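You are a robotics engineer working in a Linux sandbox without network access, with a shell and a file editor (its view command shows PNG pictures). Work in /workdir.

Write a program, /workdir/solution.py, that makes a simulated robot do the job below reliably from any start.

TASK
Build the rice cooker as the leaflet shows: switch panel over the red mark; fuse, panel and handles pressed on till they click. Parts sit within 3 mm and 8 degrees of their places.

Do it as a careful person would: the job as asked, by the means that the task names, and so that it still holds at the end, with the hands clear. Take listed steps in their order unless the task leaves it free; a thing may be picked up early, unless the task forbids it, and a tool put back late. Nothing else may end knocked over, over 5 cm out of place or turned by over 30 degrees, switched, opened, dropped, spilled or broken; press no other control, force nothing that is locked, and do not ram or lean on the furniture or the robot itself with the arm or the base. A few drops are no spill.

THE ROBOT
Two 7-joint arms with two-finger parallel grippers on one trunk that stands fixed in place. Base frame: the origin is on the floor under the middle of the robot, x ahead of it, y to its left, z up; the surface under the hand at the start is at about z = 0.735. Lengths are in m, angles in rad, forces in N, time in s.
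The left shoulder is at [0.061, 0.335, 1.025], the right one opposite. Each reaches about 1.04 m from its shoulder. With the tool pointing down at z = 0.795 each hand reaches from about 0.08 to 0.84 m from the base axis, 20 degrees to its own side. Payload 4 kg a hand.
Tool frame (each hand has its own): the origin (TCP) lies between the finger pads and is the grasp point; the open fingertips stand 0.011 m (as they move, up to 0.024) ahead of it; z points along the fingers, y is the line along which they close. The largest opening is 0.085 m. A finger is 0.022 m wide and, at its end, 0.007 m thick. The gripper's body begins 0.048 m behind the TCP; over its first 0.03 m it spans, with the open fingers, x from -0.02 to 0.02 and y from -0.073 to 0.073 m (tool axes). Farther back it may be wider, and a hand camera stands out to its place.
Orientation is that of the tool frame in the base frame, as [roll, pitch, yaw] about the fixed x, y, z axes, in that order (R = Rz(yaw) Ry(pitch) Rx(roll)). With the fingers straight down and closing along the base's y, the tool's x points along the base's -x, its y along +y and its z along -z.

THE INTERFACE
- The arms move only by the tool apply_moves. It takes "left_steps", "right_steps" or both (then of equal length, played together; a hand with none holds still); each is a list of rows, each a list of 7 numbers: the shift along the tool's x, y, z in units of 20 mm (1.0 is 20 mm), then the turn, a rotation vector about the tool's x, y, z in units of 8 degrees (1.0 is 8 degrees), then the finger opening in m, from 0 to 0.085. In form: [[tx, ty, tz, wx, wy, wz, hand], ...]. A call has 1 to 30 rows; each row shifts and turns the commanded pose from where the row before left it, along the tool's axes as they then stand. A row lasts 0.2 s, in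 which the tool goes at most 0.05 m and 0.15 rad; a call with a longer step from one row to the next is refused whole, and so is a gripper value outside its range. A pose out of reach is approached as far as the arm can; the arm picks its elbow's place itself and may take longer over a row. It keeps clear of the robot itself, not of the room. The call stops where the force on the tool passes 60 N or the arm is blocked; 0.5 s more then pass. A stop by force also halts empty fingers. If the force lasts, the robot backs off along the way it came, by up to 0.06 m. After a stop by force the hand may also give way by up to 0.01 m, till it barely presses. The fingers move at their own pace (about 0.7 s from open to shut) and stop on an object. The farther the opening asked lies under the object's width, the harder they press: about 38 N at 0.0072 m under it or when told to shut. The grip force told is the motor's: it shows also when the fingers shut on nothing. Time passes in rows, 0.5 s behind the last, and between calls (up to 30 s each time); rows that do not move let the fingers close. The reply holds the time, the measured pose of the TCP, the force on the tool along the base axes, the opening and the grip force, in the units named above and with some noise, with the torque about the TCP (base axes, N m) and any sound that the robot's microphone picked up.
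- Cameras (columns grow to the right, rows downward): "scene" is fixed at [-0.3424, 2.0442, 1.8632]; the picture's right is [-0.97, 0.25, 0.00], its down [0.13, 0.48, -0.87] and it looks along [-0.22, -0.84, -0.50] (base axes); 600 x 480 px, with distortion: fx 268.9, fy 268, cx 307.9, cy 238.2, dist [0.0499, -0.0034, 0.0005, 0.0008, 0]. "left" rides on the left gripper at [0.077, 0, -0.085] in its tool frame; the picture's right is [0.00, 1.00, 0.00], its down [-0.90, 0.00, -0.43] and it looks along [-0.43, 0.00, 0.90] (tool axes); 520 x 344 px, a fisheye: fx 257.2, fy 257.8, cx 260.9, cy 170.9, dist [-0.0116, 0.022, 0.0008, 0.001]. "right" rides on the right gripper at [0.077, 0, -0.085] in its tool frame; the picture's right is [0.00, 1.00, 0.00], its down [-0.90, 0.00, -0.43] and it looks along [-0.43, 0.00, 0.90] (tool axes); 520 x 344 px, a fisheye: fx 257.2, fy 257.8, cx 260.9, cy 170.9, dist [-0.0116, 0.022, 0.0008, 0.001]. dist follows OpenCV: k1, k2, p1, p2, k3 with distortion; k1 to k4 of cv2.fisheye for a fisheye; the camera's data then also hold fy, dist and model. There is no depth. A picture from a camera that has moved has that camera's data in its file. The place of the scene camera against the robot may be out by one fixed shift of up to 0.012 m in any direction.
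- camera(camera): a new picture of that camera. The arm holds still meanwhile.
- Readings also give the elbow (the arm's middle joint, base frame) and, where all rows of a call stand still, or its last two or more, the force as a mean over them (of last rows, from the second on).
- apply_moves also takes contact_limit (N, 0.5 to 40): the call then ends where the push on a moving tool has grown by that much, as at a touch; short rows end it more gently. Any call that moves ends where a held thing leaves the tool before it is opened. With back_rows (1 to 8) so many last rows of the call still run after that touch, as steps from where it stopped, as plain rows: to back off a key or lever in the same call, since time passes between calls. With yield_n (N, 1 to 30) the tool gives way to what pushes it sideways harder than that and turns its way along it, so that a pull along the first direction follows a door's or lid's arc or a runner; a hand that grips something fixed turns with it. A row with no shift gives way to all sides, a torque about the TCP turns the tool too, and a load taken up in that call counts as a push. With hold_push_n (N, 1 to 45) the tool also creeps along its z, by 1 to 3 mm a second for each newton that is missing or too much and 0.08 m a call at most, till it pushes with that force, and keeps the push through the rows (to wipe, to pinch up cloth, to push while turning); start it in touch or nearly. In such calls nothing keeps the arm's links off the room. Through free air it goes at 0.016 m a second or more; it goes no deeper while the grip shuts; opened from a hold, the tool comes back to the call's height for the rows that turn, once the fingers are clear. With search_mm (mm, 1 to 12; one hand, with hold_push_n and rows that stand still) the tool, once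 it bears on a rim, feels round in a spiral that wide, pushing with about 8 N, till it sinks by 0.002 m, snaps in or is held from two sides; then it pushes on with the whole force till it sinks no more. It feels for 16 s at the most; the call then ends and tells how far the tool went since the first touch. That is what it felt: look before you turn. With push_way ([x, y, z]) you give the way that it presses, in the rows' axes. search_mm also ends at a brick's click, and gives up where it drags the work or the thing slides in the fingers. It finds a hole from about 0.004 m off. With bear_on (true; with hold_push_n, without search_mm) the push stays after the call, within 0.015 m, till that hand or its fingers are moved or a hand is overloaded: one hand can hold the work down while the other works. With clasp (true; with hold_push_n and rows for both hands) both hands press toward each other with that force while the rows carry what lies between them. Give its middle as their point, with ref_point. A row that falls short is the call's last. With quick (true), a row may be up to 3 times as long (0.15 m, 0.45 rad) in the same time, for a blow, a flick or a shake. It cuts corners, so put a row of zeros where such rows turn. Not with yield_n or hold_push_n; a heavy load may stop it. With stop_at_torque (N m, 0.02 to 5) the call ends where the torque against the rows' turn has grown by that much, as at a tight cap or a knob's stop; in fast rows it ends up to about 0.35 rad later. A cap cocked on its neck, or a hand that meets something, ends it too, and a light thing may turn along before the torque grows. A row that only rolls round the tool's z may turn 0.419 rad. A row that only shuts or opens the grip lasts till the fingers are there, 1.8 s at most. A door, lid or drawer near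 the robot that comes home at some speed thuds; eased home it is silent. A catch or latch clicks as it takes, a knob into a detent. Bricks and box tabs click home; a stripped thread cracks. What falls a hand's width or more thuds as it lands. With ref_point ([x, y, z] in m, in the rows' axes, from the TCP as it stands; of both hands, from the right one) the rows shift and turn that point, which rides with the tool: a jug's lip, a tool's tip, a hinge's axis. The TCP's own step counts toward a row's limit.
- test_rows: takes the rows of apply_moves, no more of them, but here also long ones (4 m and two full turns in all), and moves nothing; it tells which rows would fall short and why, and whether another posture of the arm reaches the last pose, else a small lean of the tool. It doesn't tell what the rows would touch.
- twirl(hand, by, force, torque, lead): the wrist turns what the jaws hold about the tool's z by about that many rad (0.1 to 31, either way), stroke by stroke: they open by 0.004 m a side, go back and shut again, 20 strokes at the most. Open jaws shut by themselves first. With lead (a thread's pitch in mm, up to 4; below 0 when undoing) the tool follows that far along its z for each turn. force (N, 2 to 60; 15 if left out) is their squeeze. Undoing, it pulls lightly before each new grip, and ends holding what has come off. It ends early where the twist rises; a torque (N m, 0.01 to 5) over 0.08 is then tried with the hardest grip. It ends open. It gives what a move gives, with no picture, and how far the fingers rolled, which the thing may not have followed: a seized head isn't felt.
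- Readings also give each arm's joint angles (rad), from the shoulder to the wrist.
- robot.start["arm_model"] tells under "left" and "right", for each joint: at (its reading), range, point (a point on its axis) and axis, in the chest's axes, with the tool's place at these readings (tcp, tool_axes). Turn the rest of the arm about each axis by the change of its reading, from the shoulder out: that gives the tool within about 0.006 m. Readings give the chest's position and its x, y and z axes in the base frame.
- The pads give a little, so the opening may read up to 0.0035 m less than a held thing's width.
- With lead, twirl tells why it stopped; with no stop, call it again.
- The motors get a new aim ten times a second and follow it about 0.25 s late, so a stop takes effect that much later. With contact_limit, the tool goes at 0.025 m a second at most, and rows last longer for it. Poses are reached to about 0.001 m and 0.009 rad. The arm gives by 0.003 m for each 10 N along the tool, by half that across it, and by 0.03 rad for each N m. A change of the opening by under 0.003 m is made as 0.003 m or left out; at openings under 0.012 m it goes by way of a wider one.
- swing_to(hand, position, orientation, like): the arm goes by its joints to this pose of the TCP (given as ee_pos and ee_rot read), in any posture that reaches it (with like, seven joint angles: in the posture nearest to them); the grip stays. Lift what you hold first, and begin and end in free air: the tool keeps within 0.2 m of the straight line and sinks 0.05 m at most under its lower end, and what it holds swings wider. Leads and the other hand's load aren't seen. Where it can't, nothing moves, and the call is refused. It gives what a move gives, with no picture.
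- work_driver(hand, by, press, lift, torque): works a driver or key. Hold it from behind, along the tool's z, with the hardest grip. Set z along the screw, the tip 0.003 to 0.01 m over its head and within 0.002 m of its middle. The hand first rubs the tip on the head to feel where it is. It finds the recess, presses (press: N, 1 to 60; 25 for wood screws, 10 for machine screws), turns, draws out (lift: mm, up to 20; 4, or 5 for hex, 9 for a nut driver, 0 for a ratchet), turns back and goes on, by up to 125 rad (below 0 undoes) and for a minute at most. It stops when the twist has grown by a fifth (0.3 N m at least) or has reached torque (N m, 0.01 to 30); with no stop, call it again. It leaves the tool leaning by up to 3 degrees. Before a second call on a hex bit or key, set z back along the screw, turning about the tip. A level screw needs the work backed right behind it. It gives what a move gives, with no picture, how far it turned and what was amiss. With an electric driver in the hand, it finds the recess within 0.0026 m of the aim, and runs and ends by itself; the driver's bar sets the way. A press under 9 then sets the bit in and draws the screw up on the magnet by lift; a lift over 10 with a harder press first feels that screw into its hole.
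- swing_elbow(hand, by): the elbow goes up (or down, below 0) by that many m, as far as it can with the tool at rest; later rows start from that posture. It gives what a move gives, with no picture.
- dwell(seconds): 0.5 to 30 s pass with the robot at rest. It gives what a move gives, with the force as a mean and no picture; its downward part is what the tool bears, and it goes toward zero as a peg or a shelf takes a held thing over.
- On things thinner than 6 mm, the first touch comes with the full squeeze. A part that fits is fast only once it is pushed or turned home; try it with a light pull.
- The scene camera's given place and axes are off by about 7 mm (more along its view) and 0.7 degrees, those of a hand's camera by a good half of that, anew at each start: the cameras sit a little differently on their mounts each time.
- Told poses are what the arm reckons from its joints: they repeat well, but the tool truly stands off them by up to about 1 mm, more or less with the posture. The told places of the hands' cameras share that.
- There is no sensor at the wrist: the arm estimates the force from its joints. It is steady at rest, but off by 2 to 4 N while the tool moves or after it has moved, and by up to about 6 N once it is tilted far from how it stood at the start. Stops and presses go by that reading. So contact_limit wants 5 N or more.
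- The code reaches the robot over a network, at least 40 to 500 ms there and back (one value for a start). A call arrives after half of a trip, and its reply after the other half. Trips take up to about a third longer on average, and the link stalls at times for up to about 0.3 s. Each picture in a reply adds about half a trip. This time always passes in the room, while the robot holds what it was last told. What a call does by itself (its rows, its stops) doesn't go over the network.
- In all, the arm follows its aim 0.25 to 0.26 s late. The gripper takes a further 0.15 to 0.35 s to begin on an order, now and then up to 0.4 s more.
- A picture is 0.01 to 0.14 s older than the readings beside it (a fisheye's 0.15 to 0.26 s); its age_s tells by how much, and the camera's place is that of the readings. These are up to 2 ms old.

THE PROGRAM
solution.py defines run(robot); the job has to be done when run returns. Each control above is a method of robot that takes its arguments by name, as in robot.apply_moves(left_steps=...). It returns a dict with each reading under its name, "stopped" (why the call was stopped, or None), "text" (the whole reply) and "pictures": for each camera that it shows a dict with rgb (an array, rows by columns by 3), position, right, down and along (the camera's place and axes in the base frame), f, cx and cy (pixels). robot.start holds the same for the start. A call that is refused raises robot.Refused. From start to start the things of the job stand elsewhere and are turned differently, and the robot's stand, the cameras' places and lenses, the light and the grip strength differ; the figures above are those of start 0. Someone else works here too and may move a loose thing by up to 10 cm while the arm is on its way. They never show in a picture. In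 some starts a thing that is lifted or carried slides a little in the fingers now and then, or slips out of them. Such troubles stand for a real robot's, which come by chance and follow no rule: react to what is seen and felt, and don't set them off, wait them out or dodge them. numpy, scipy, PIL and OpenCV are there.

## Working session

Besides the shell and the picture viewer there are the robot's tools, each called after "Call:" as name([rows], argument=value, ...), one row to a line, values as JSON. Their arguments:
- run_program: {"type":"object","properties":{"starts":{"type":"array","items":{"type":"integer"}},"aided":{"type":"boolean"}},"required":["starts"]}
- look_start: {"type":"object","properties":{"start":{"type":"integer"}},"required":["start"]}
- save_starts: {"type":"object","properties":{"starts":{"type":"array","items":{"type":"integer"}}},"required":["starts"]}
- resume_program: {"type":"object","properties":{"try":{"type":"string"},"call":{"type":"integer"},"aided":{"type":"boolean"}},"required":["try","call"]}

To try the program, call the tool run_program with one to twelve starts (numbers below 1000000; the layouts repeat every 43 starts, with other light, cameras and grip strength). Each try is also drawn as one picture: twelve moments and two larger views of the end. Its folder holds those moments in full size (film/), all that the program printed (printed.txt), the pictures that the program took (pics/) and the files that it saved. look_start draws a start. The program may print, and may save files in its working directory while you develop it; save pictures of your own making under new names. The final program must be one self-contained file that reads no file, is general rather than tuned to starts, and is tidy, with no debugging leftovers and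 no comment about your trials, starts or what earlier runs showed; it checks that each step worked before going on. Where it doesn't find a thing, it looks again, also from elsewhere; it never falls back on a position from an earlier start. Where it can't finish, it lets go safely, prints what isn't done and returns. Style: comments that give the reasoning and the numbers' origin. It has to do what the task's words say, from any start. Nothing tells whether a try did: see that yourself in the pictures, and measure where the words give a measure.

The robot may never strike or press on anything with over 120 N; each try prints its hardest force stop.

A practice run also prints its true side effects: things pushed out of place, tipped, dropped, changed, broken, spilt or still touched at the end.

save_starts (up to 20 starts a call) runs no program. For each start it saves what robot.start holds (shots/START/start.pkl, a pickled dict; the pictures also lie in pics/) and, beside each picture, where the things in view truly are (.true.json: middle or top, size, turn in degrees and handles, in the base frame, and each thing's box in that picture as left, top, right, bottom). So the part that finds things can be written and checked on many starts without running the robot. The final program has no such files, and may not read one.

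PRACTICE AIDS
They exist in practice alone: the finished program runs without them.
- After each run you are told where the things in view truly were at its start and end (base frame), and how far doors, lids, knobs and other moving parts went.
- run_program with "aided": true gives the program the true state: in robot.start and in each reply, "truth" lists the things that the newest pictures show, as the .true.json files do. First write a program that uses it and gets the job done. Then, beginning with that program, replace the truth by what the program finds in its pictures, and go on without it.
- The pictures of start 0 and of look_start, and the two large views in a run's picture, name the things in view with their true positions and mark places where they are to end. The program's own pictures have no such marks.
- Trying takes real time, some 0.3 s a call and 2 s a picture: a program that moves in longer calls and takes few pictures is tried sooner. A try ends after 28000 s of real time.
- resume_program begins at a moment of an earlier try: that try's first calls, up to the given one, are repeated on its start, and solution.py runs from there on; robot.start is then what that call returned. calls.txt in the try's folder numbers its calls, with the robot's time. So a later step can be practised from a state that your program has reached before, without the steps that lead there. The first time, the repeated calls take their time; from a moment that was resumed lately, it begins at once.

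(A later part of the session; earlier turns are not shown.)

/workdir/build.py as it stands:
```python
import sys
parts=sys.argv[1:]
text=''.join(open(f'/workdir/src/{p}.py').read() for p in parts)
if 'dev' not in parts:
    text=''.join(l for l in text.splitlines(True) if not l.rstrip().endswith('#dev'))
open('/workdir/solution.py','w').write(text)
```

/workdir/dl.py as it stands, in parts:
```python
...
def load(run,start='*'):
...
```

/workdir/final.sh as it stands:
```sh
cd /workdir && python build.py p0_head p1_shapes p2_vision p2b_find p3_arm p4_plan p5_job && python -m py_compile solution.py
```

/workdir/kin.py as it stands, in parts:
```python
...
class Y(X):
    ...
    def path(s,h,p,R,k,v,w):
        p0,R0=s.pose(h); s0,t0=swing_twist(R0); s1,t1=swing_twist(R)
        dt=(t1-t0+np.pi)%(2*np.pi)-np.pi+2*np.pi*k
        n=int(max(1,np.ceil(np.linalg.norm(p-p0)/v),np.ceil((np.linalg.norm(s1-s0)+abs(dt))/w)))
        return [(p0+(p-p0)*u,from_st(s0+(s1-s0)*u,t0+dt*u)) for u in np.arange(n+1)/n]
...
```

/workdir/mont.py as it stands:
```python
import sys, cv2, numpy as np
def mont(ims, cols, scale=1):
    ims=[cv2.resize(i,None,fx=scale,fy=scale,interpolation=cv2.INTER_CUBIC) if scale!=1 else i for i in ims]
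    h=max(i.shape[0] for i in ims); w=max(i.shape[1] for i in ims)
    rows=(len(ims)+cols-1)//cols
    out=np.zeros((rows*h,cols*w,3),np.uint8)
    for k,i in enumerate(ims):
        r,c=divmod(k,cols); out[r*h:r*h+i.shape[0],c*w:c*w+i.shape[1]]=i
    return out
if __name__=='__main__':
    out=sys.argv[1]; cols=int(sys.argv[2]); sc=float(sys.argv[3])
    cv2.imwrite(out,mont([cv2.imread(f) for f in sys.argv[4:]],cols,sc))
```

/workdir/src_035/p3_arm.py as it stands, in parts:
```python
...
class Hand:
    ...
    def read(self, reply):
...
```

```bash
cd /workdir && cat > sheet.py <<'EOF'
# check sheet from a try's own pictures: spring released / sensor released / looking down into the shell / lid
import sys, glob, json, os, numpy as np, cv2
from mont import mont
def cams(d):
    out=[]
    for f in sorted(glob.glob(d+'/pics/*_[lr]*.json'), key=lambda f:int(os.path.basename(f).split('_')[0])):
        if f.endswith('true.json'): continue
        j=json.load(open(f)); R=np.array([j['right'],j['down'],j['along']]).T
        T=R@np.array([[0,1,0],[-.903,0,-.43],[-.43,0,.903]])
        tcp=np.array(j['position'])-T@[.077,0,-.085]
        out.append((int(os.path.basename(f).split('_')[0]),f[:-5]+'.png',j,R,tcp,T))
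    return out
def crop(c,p,r,size=300):
    n,f,j,R,tcp,T=c
    v=(p-j['position'])@R; th=np.arctan2(np.hypot(*v[:2]),v[2]); uv=np.array([j['cx'],j['cy']])+j['f']*th*v[:2]/np.hypot(*v[:2])
    h=j['f']*np.arctan(r/np.linalg.norm(v)); s=size/2/h
    im=cv2.warpAffine(cv2.imread(f),np.array([[s,0,size/2-s*uv[0]],[0,s,size/2-s*uv[1]]]),(size,size),flags=cv2.INTER_CUBIC)
    return im,n
rows=[]
for a in sys.argv[1:]:
  run,_,st=a.partition(':')
  for d in sorted(glob.glob(f'/workdir/runs/{int(run):03d}_start{st or "*"}')):
    C=cams(d); last=C[-1]; axis=(last[4]+last[5]@[.02,0,.09])[:2]
    on=[c for c in C if np.linalg.norm(c[4][:2]-axis)<.016 and c[4][2]<.84]
    groups=[]
    for c in on:
        if groups and c[0]-groups[-1][-1][0]<14: groups[-1].append(c)
        else: groups.append([c])
    down=[c for c in C if np.linalg.norm((c[4]+c[5]@[.02,0,.09])[:2]-axis)<.008 and .92<c[4][2]<.96]
    lid=[c for c in down if c[4][2]>last[4][2]-.002]
    shell=[c for c in down if abs(c[4][2]-.941)<.0015]
    pick=[(groups[0][-1],.75,.07),(groups[-1][-1],.77,.07),(shell[-1] if shell else down[0],.82,.125),(lid[-1],.85,.125),(lid[-2] if len(lid)>1 else lid[-1],.85,.125)]
    for c,z,r in pick:
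        im,n=crop(c,np.r_[axis,z],r,256)
        cv2.putText(im,f'{d.split("start")[-1]}:{n}',(3,14),0,.5,(0,255,255),1); rows.append(im)
cv2.imwrite('/workdir/v/sheet.png',mont(rows,5))
EOF
python sheet.py 36
```

```text
Traceback (most recent call last):
  File "/workdir/sheet.py", line 32, in <module>
    pick=[(groups[0][-1],.75,.07),(groups[-1][-1],.77,.07),(shell[-1] if shell else down[0],.82,.125),(lid[-1],.85,.125),(lid[-2] if len(lid)>1 else lid[-1],.85,.125)]
                                                                                                       ~~~^^^^
IndexError: list index out of range
```

View /workdir/v/sheet.png

```text
The path /workdir/v/sheet.png does not exist. Please provide a valid path.
```

```bash
cd /workdir && python - <<'EOF'
import sys; sys.argv=['x']
exec(open('sheet.py').read().split('rows=[]')[0])
C=cams('/workdir/runs/036_start30')
for c in C[-8:]: print(c[0], np.round(c[4],3), np.round(c[5][:,2],2), np.round(c[5][:,0],2))
EOF
```

```text
793 [ 0.47  -0.374  0.833] [ 0.  0. -1.] [0.1 1.  0. ]
798 [ 0.469 -0.375  0.808] [ 0.  0. -1.] [0.1 1.  0. ]
802 [ 0.628 -0.086  0.953] [ 0.   -0.01 -1.  ] [ 0.21  0.98 -0.01]
810 [ 0.628 -0.088  0.953] [ 0. -0. -1.] [ 0.21  0.98 -0.  ]
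812 [ 0.629 -0.066  0.986] [ 0.  0. -1.] [ 0. -1. -0.]
815 [ 0.629 -0.067  0.987] [-0.  0. -1.] [-0. -1. -0.]
817 [ 0.629 -0.107  0.988] [ 0. -0. -1.] [ 0.  1. -0.]
820 [ 0.628 -0.107  0.987] [ 0.    0.01 -1.  ] [-0.01  1.    0.01]
```

```bash
cd /workdir && sed -i 's/\.92<c\[4\]\[2\]<\.96/.92<c[4][2]<1.0/' sheet.py && python sheet.py 36
```

```text
(no output)
```

View /workdir/v/sheet.png

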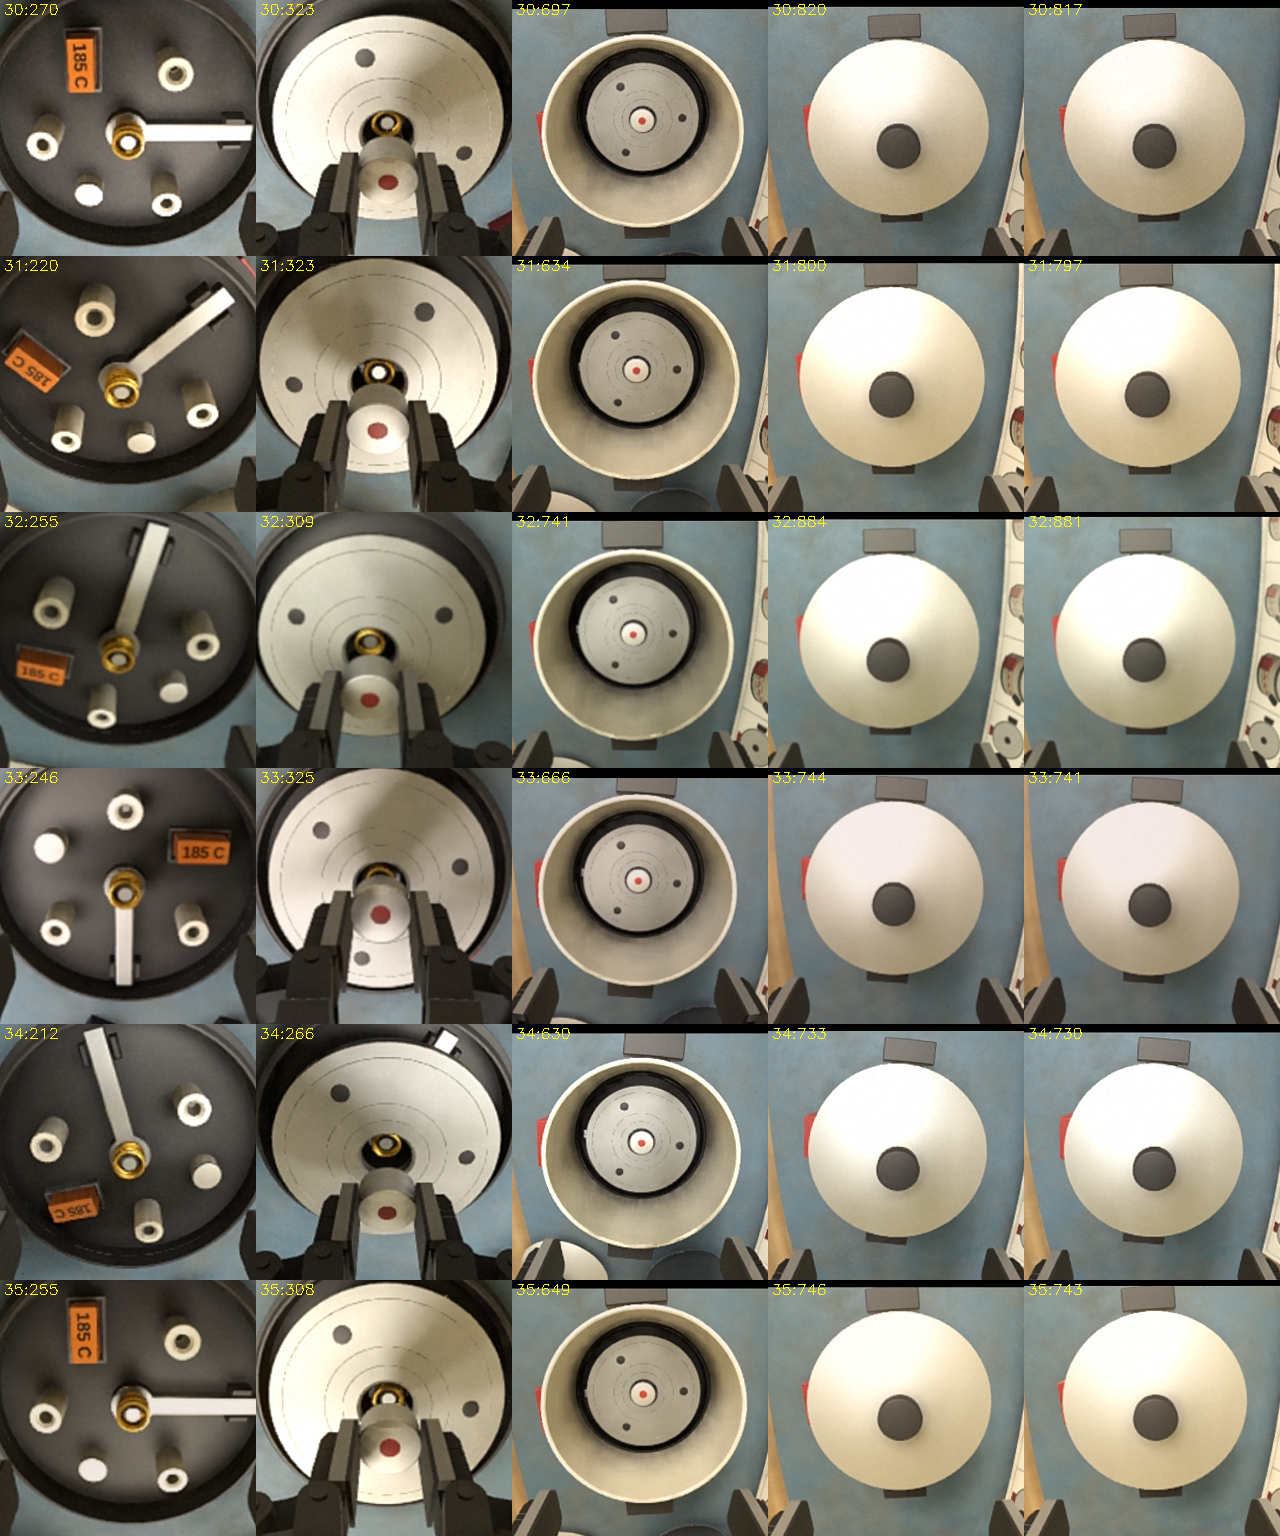

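```bash
cd /workdir && sh final.sh && awk 'length>108{print FILENAME": "FNR": "length}' solution.py; wc -l solution.py; grep -n "dev\|print(\|open(" solution.py; sed -n 1,232p solution.py
```

```text
2241 solution.py
2218:                print(f"{mishap}; looking again")
2241:    print("Not mounted: " + ", ".join(left) if left else "The rice cooker is built.")
"""Build the rice cooker of the leaflet, part by part.

The program keeps a model of the bench: every part is a few boxes and tubes with a pose.
The hand cameras find the parts by their outlines and colours, and each pose is fitted
anew just before the part is gripped or something is put on it. A small planner chooses
hand, grip and way so that nothing is touched; a part that lies on its side, or that no
single grip can bring to its seat, is first stood on a free spot of the bench. Every part
is seen in its seat, or heard to click, before the next one is fetched. After any mishap the
whole bench is looked over again and the step begins anew.

Lengths are in metres (MM turns millimetres into them), poses are 4 x 4 matrices in the
robot's base frame.
"""
import heapq
import itertools
from collections import Counter, namedtuple
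from contextlib import contextmanager, suppress
from functools import cache, cached_property

import cv2
import numpy as np
from numpy.linalg import inv as inverse
from scipy.spatial.transform import Rotation

MM = 0.001
DEG = np.pi / 180
X, Y, Z = np.eye(3)
BENCH_Z = 0.735                       # the top of the bench, as the task gives it


class Trouble(Exception):
    """A step did not come off; the text says what was seen or felt."""


# ---------------------------------------------------------------- poses

def turn(vector):
    """The rotation matrix of a rotation vector."""
    return cv2.Rodrigues(np.asarray(vector, float))[0]


def turn_vector(matrix):
    return Rotation.from_matrix(matrix).as_rotvec()


def frame(origin=(0, 0, 0), axes=np.eye(3)):
    pose = np.eye(4)
    pose[:3, :3], pose[:3, 3] = axes, origin
    return pose


def spin(angle):
    return frame(axes=turn(angle * Z))


def raised(pose, height):
    return frame(height * Z) @ pose


def carry(pose, points):
    """Points given in the pose's own axes, in the outer frame."""
    return points @ pose[:3, :3].T + pose[:3, 3]


def nudged(pose, step, axes, pivot):
    """The pose shifted by step[:3] and turned about the pivot by step[3:], both in these axes."""
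    rotation = turn(axes @ step[3:])
    return frame(pivot - rotation @ pivot + axes @ step[:3], rotation) @ pose


def apart(a, b):
    """The distance and the angle between two poses."""
    cosine = (np.trace(a[:3, :3].T @ b[:3, :3]) - 1) / 2
    return np.linalg.norm(a[:3, 3] - b[:3, 3]), np.arccos(np.clip(cosine, -1, 1))


def unit(vectors):
    return vectors / (np.linalg.norm(vectors, axis=-1, keepdims=True) + 1e-12)


def polar(radius, degrees):
    return radius * np.cos(degrees * DEG), radius * np.sin(degrees * DEG)


# ---------------------------------------------------------------- shapes (built from millimetres)
# An edge sample is a row of seven numbers: a point, the tangent there, and a polarity:
# +1 where the inside of the outline is the brighter side, -1 the darker, 0 if it varies.

def line(start, end, polarity=0):
    start, end = np.array(start) * MM, np.array(end) * MM
    count = int(np.clip(np.linalg.norm(end - start) / (2 * MM), 3, 16))
    share = (np.arange(count)[:, None] + 1) / (count + 1)
    return np.c_[start + share * (end - start), np.tile([*unit(end - start), polarity], (count, 1))]


def circle(radius, z, at=(0, 0), polarity=0):
    count = int(np.clip(3 * radius, 12, 90))
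    angle = np.arange(count) * 2 * np.pi / count
    cos, sin, one = np.cos(angle), np.sin(angle), np.ones(count)
    return np.c_[np.c_[at[0] + radius * cos, at[1] + radius * sin, z * one] * MM,
                 -sin, cos, 0 * one, polarity * one]


def rectangle(xs, ys, z, polarity=0):
    corners = [(xs[0], ys[0], z), (xs[1], ys[0], z), (xs[1], ys[1], z), (xs[0], ys[1], z)]
    return np.vstack([line(corners[i - 1], corners[i], polarity) for i in range(4)])


def slab(low, high, eye, rays):
    """Where rays enter and leave the space between two values of each coordinate."""
    rays = np.where(np.abs(rays) < 1e-9, 1e-9, rays)
    first, second = (low - eye) / rays, (high - eye) / rays
    return np.minimum(first, second), np.maximum(first, second)


SKIN = 0.3 * MM     # rays meet a solid this far under its surface, so it does not hide its own edges


class Box:
    def __init__(self, xs, ys, zs):
        self.spans = [sorted(xs), sorted(ys), sorted(zs)]
        self.low, self.high = np.array(self.spans).T * MM

    def distance(self, points):
        out = np.maximum(self.low - points, points - self.high)
        return np.linalg.norm(np.maximum(out, 0), axis=1) + np.minimum(out.max(1), 0)

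    def hit(self, eye, rays):
        """How far each ray goes before it meets the solid."""
        enter, leave = slab(self.low + SKIN, self.high - SKIN, eye, rays)
        enter, leave = enter.max(1), leave.min(1)
        return np.where((enter < leave) & (leave > 0), enter, np.inf)

    def top(self, polarity):
        xs, ys, zs = self.spans
        return rectangle(xs, ys, zs[1], polarity)

    def edges(self):
        xs, ys, zs = self.spans
        return np.vstack([rectangle(xs, ys, z) for z in zs]
                         + [line((x, y, zs[0]), (x, y, zs[1])) for x in xs for y in ys])


class Tube:
    """An upright cylinder, with a bore or without."""

    def __init__(self, radius, zs, bore=0, at=(0, 0)):
        self.sizes = radius, zs, at
        self.radius, self.bore, self.at = radius * MM, bore * MM, np.array(at) * MM
        self.low = np.r_[self.at - self.radius, zs[0] * MM]
        self.high = np.r_[self.at + self.radius, zs[1] * MM]

    def distance(self, points):
        radius = np.linalg.norm(points[:, :2] - self.at, axis=1)
        across = np.maximum(radius - self.radius, self.bore - radius if self.bore else -1)
        along = np.maximum(self.low[2] - points[:, 2], points[:, 2] - self.high[2])
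        return (np.hypot(np.maximum(across, 0), np.maximum(along, 0))
                + np.minimum(np.maximum(across, along), 0))

    def _within(self, radius, eye, rays):
        offset = eye[:2] - self.at
        square = (rays[:, :2] ** 2).sum(1) + 1e-12
        middle = -rays[:, :2] @ offset / square
        rest = middle ** 2 - (offset @ offset - radius ** 2) / square
        half = np.where(rest > 0, np.sqrt(np.abs(rest)), -np.inf)
        return middle - half, middle + half

    def hit(self, eye, rays):
        enter, leave = slab(self.low[2] + SKIN, self.high[2] - SKIN, eye[2], rays[:, 2])
        near, far = self._within(self.radius - SKIN, eye, rays)
        enter, leave = np.maximum(enter, near), np.minimum(leave, far)
        if self.bore:
            near, far = self._within(self.bore + SKIN, eye, rays)
            enter = np.where((near < enter) & (enter < far), far, enter)
        return np.where((enter < leave) & (leave > 0), enter, np.inf)

    def edges(self):
        radius, zs, at = self.sizes
        return np.vstack([circle(radius, z, at) for z in zs])

    def flanks(self, eye):
        """The two straight lines of its outline, seen from the eye."""
        radius, zs, at = self.sizes
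        offset = eye[:2] - self.at
        heading = np.arctan2(offset[1], offset[0])
        spread = np.arccos(min(1, self.radius / np.linalg.norm(offset)))
        feet = [np.add(at, polar(radius, (heading + side * spread) / DEG)) for side in (-1, 1)]
        return np.vstack([line((*foot, zs[0]), (*foot, zs[1])) for foot in feet])


# A line along which the fingers may close. Costs weigh the planner's choices against each other:
# 1 is about as bad as leaning the hand by 20 degrees, or as 3 mm less room for the fingers.
Pinch = namedtuple("Pinch", "point direction width cost")
# On the face with this normal, the light points outshine the dark ones by this contrast (in the
# log of one colour channel), at one of these shifts along y. The light ones are taken at the
# percentile 50 + spread, the dark ones at 50 - spread.
Mark = namedtuple("Mark", "normal light dark channel contrast size spread shifts", defaults=(25, [0]))


class Kind:
    """A sort of part, upright, with the origin in the middle of its underside.

    solids:  what the hand must keep clear of, and what hides other things
    edges:   what the cameras see of it; flanked are the tubes whose sides show as well
    folds:   how many turns about its axis leave it the same; a round part counts as having 24
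    flips:   whether it is the same upside down
    pinches: where the fingers may close
    bite:    how far under its top the fingertips may reach, in mm
    rests:   the ways it can lie on the bench besides upright
    spare:   how much wider than the part the fingers come down, in mm
    release: how far they open to let it go, in mm
    marks:   what tells apart the faces that its outline leaves alike
    """

    def __init__(self, name, solids, edges, colour, folds, pinches=(), bite=0, spare=12, release=6,
                 flanked=(), flips=False, rests=(), marks=()):
        self.name, self.solids, self.colour = name, solids, colour
        self.flanked, self.marks = flanked, marks
        self.edges = np.vstack(edges)
        self.low = np.min([solid.low for solid in solids], axis=0)
        self.high = np.max([solid.high for solid in solids], axis=0)
        self.middle = np.r_[0, 0, self.high[2] / 2]
        self.folds, self.round, self.rests = folds, folds == ROUND, [np.eye(3), *rests]
        self.alike = [spin(2 * np.pi * i / folds) for i in range(folds)]
        if flips:
            over = frame(2 * self.middle, turn(np.pi * X))
            self.alike += [pose @ over for pose in self.alike]
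        self.pinches, self.bite, self.spare, self.release = pinches, bite * MM, spare * MM, release * MM
        # The skin is a set of points on its edges, the core one of points within it.
        self.skin = np.vstack([solid.edges()[::2, :3] for solid in solids])
        self.reach = np.linalg.norm(self.skin - self.middle, axis=1).max()
        cloud = np.random.default_rng(0).uniform(self.low, self.high, (3000, 3))
```

```bash
cd /workdir && cat src/p2_vision.py | grep -v "#dev"
```

```text
# ---------------------------------------------------------------- pictures

def sample(image, pixels, mode=cv2.INTER_LINEAR):
    return cv2.remap(image, pixels.astype(np.float32), None, mode, borderMode=cv2.BORDER_REPLICATE)


class Eye:
    """What is learnt about one hand's camera: how it really sits, and its colour cast."""

    def __init__(self):
        self.error = np.zeros(6)      # shift and turn, in the camera's own axes
        self.gain = np.ones(3)


class Shot:
    """One fisheye picture of a hand camera. Its place is reckoned from the pose of the tool, not
    taken as told, so that what is seen and where the hand goes share the arm's errors."""

    def __init__(self, picture, eye, tool, opening):
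        self.picture, self.eye, self.tool = picture, eye, tool
        self.rgb, self.lens = picture["rgb"], picture["dist"]
        self.focal = np.array([picture["f"], picture["fy"]])
        self.centre = np.array([picture["cx"], picture["cy"]])
        self.screens = [] if opening is None else hand_screens(opening)

    @property
    def pose(self):
        return self.tool @ MOUNT @ frame(self.eye.error[:3], turn(self.eye.error[3:]))

    @property
    def place(self):
        return self.pose[:3, 3]

    @cached_property
    def _light(self):
        """The square root evens out the contrast of edges in light and in shadow."""
        return cv2.GaussianBlur(np.sqrt(self.rgb.astype(np.float32) / 255 + 0.01), (0, 0), 0.6)

    @cached_property
    def _yellow(self):
        """The spring's coils glitter all over; only its hue shows where it ends."""
        _, green, blue = cv2.split(cv2.GaussianBlur(np.float32(self.rgb * self.eye.gain + 10), (0, 0), 0.6))
        return np.dstack([0.3 * np.clip(np.log(green / blue), 0.05, 0.6)] * 3)

    def tones(self, kind):
        """The picture in which to look for the edges of this kind of part."""
        return self._yellow if kind.colour == "gold" else self._light

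    def _stretch(self, angle):
        return 1 + sum(k * angle ** (2 * i + 2) for i, k in enumerate(self.lens))

    def project(self, points):
        local = carry(inverse(self.pose), points)
        off_axis = np.hypot(local[..., 0], local[..., 1]) + 1e-12
        angle = np.minimum(np.arctan2(off_axis, local[..., 2]), 1.6)
        scale = angle * self._stretch(angle) / off_axis
        return self.centre + self.focal * local[..., :2] * scale[..., None]

    def rays(self, pixels):
        flat = (pixels - self.centre) / self.focal
        angle = stretched = np.linalg.norm(flat, axis=-1)
        for _ in range(4):
            angle = stretched / self._stretch(angle)
        local = np.concatenate([unit(flat) * np.sin(angle)[..., None], np.cos(angle)[..., None]], -1)
        return local @ self.pose[:3, :3].T

    def covers(self, pixels):
        """The picture's corners are black from 1.05 focal lengths on."""
        size = np.array(self.rgb.shape[1::-1])
        return (np.all((pixels > 4) & (pixels < size - 5), axis=-1)
                & (np.linalg.norm((pixels - self.centre) / self.focal, axis=-1) < 1.02))

    def free_run(self, rays, things):
        """How far the rays go before they meet the hand or one of the things."""
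        eye, local = carry(inverse(self.tool), self.place), rays @ self.tool[:3, :3]
        return np.min([box.hit(eye, local) for box in self.screens]
                      + [thing.hit(self.place, rays) for thing in things], axis=0)

    def open_view(self, things):
        """A mask of the picture: 1 where neither the hand nor one of the things is in the way."""
        shape = self.rgb.shape[1::-1]
        grid = np.stack(np.meshgrid(*[np.arange(1.5, size, 4) for size in shape]), -1)
        pixels = grid.reshape(-1, 2)
        free = self.covers(pixels) & np.isinf(self.free_run(self.rays(pixels), things))
        return cv2.resize(free.reshape(grid.shape[:2]).astype(np.float32), shape)

    def shows(self, points, things):
        length = np.linalg.norm(points - self.place, axis=1)
        return (self.covers(self.project(points))
                & (self.free_run(unit(points - self.place), things) > length - 0.5 * MM))

    def edges_of(self, thing, others):
        """The thing's edge samples that should be in sight, in its own frame."""
        eye = carry(inverse(thing.pose), self.place)
        edges = np.vstack([thing.kind.edges] + [tube.flanks(eye) for tube in thing.kind.flanked])
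        return edges[self.shows(carry(thing.pose, edges[:, :3]), [thing, *others])]

    def outline(self, pose, edges):
        """Pixels of the edge samples, and their normals (inward) in the picture."""
        pixels = self.project(carry(pose, edges[:, :3]))
        along = unit(self.project(carry(pose, edges[:, :3] + 0.1 * MM * edges[:, 3:6])) - pixels)
        return pixels, np.c_[along[:, 1], -along[:, 0]]

    def colour_at(self, points):
        return sample(self.rgb, self.project(points)[None])[0] * self.eye.gain


# ---------------------------------------------------------------- fitting a part's pose to its edges

FAINT = 0.025       # a step in tone over one pixel that stands clear of the cameras' grain

# The task gives about 4 mm, more along the view, and 0.4 degrees for a hand camera's mount.
MOUNT_DOUBT = np.r_[3 * MM, 3 * MM, 5 * MM, [0.4 * DEG] * 3]

Fit = namedtuple("Fit", "share count")    # the share of the visible edge samples that were found
CONVINCING, CERTAIN = 0.4, 0.6            # a bare mat shows 0.1, a part in full light 0.8
PLENTY = 50                               # fewer samples than this may fit by chance
CLOSE = (5, 4, 3, 2, 1.5)                 # search widths in pixels for a close picture


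def edge_strength(steps, polarity):
    """The strength of steps in tone (last axis: colours), nil where they go the wrong way."""
    wrong = polarity * steps.sum(-1) < 0
    return np.where(wrong, 0, np.linalg.norm(steps, axis=-1))


def snap(tones, pixels, normals, polarity, reach):
    """The strongest edge within reach of each pixel along its normal: offset and strength."""
    offsets = np.arange(-reach - 0.75, reach + 0.76, 0.25)
    path = pixels[:, None] + offsets[:, None] * normals[:, None]
    sideways = 0.7 * normals[:, None, ::-1] * (1, -1)
    profile = sum(sample(tones, path + k * sideways, cv2.INTER_CUBIC) for k in (-1, 0, 1)) / 3
    strength = edge_strength(profile[:, 4:] - profile[:, :-4], polarity[:, None])
    before, at, after = strength[:, :-2], strength[:, 1:-1], strength[:, 2:]
    offsets = offsets[3:-3]
    # Only true peaks count, and of two alike the nearer one.
    rank = np.where((at >= before) & (at > after), at, 0) * np.exp(-0.5 * (offsets / reach) ** 2)
    best = np.arange(len(pixels)), rank.argmax(1)
    bend = before[best] - 2 * at[best] + after[best] - 1e-9
    shift = np.clip(0.5 * (before[best] - after[best]) / bend, -1, 1)
    return offsets[best[1]] + 0.25 * shift, np.where(rank[best] > 0, at[best], 0)


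def with_riders(things, others):
    """The things and what is mounted on them, each with all that may hide it. The edges of
    what is mounted on a thing count as its own."""
    return [(thing, [other for other in things + others if other is not thing])
            for thing in things + [other for other in others if other.host in things]]


def sweep(thing, shots, others, spans, axes=np.eye(3), pivot=None):
    """Move the thing to the best of a grid of poses. spans: {degree of freedom: values}."""
    start, pivot = thing.pose, thing.middle if pivot is None else pivot
    steps = np.zeros((np.prod([len(values) for values in spans.values()]), 6))
    steps[:, list(spans)] = list(itertools.product(*spans.values()))
    score = np.zeros(len(steps))
    turns, group = np.unique(steps[:, 3:], axis=0, return_inverse=True)
    for shot in shots:
        smooth = cv2.GaussianBlur(shot.tones(thing.kind), (0, 0), 0.7)
        slopes = [cv2.Sobel(smooth, -1, 1 - i, i, scale=1 / 8) for i in range(2)]
        for index, (part, screens) in itertools.product(range(len(turns)), with_riders([thing], others)):
            thing.pose = nudged(start, np.r_[0, 0, 0, turns[index]], axes, pivot)
            edges, members = shot.edges_of(part, screens), group.ravel() == index
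            if len(edges):
                _, normals = shot.outline(part.pose, edges)
                shifts = steps[members, :3] @ axes.T
                pixels = shot.project(carry(part.pose, edges[:, :3]) + shifts[:, None])
                slope = sum(sample(slopes[i], pixels) * normals[:, i, None] for i in range(2))
                strength = edge_strength(slope, edges[:, 6])
                # A blank surface scores about 0.25, and so must an edge that is out of sight.
                score[members] += (strength / (strength + FAINT) - 0.25).sum(1)
    thing.pose = nudged(start, steps[score.argmax()], axes, pivot)


def refine(things, shots, others, doubt, axes=np.eye(3), reaches=(3, 2, 1.5, 1.5), pads=()):
    """Least-squares fit of the things' poses to the edges near their outlines.

    doubt: how far off each of the six degrees of freedom (in these axes) may be; 0 holds it.
    pads: pictures of the open fingers; the mounts of these cameras are then fitted as well."""
    pairs = [(shot, thing, screens) for shot in shots for thing, screens in with_riders(things, others)]
    pairs += [(shot, Thing(PADS, shot.tool), []) for shot in pads]
    eyes = [shot.eye for shot in pads]
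    starts, errors = [(thing.pose, thing.middle) for thing in things], [eye.error for eye in eyes]
    scale = np.array([doubt] * len(things) + [MOUNT_DOUBT] * len(eyes), float)
    free = np.nonzero(scale)

    def adopt(values):
        steps = np.zeros(scale.shape)
        steps[free] = values * scale[free]
        for thing, (start, pivot), step in zip(things, starts, steps):
            thing.pose = nudged(start, step, axes, pivot)
        for eye, error, step in zip(eyes, errors, steps[len(things):]):
            eye.error = error + step

    def misses():
        return np.concatenate([((shot.project(carry(thing.pose, points)) - found) * normals).sum(1)
                               for shot, thing, points, found, normals in matches])

    values = np.zeros(len(free[0]))
    for reach in reaches:
        matches, strengths, worths = [], [], []
        for shot, thing, screens in pairs:
            edges = shot.edges_of(thing, screens)
            if len(edges):
                pixels, normals = shot.outline(thing.pose, edges)
                offset, strength = snap(shot.tones(thing.kind), pixels, normals, edges[:, 6], reach)
                matches.append((shot, thing, edges[:, :3], pixels + offset[:, None] * normals, normals))
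                strengths.append(strength)
                # The pads alone are free of the arm's error of up to 1 mm, which a whole picture shares.
                worths.append(np.full(len(edges), 100 if thing.kind is PADS else 1))
        if not matches:
            return Fit(0, 0)
        strength, miss, slopes = np.concatenate(strengths), misses(), []
        for probe in np.eye(len(values)) * 1e-3:
            adopt(values + probe)
            slopes.append((misses() - miss) / 1e-3)
        slopes, change = np.reshape(slopes, (len(values), len(miss))).T, np.zeros(len(values))
        for _ in range(5):
            # Neighbouring samples err together, so each counts as good to one pixel only.
            weight = np.concatenate(worths) * strength ** 2 / (strength ** 2 + (2 * FAINT) ** 2)
            weight = weight / (1 + ((miss + slopes @ change) / (reach / 3)) ** 2)
            change = -np.linalg.solve(slopes.T * weight @ slopes + np.eye(len(values)),
                                      slopes.T @ (weight * miss) + values)
        values = values + change
        adopt(values)
    return Fit(np.mean((np.abs(misses()) < 1.1) & (strength > FAINT)), len(strength))


def settle(thing, shots, others, shift=6 * MM, swing=6 * DEG):
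    """Fit a thing that rests on something level and is within shift and swing of its pose."""
    kind = thing.kind
    upright_round = kind.round and abs(thing.pose[2, 2]) > 0.9
    slides = np.linspace(-shift, shift, 2 * int(np.ceil(shift / (1.2 * MM))) + 1)
    swings = np.linspace(-swing, swing, 2 * int(np.ceil(swing * kind.reach / (2.5 * MM))) + 1)
    sweep(thing, shots, others, {0: slides, 1: slides, 5: [0] if upright_round else swings})
    return refine([thing], shots, others, (3 * MM, 3 * MM, 0, 0, 0, 0 if upright_round else 5 * DEG))


def refit(thing, shots, others, doubt, spans, axes=np.eye(3), pivot=None):
    """Fit a thing from its pose, and in case it has slid, from the best of a grid of poses
    (see sweep). That second fit counts only if it is clearly the better one."""
    start = thing.pose
    near, near_pose = refine([thing], shots, others, doubt, axes, CLOSE), thing.pose
    thing.pose = start
    sweep(thing, shots, others, spans, axes, pivot)
    wide = refine([thing], shots, others, doubt, axes, CLOSE)
    # Two standard errors of a share are one over the root of the count at the most.
    if wide.count > PLENTY and wide.share > max(near.share + wide.count ** -0.5, CERTAIN):
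        return wide
    thing.pose = near_pose
    return near
```

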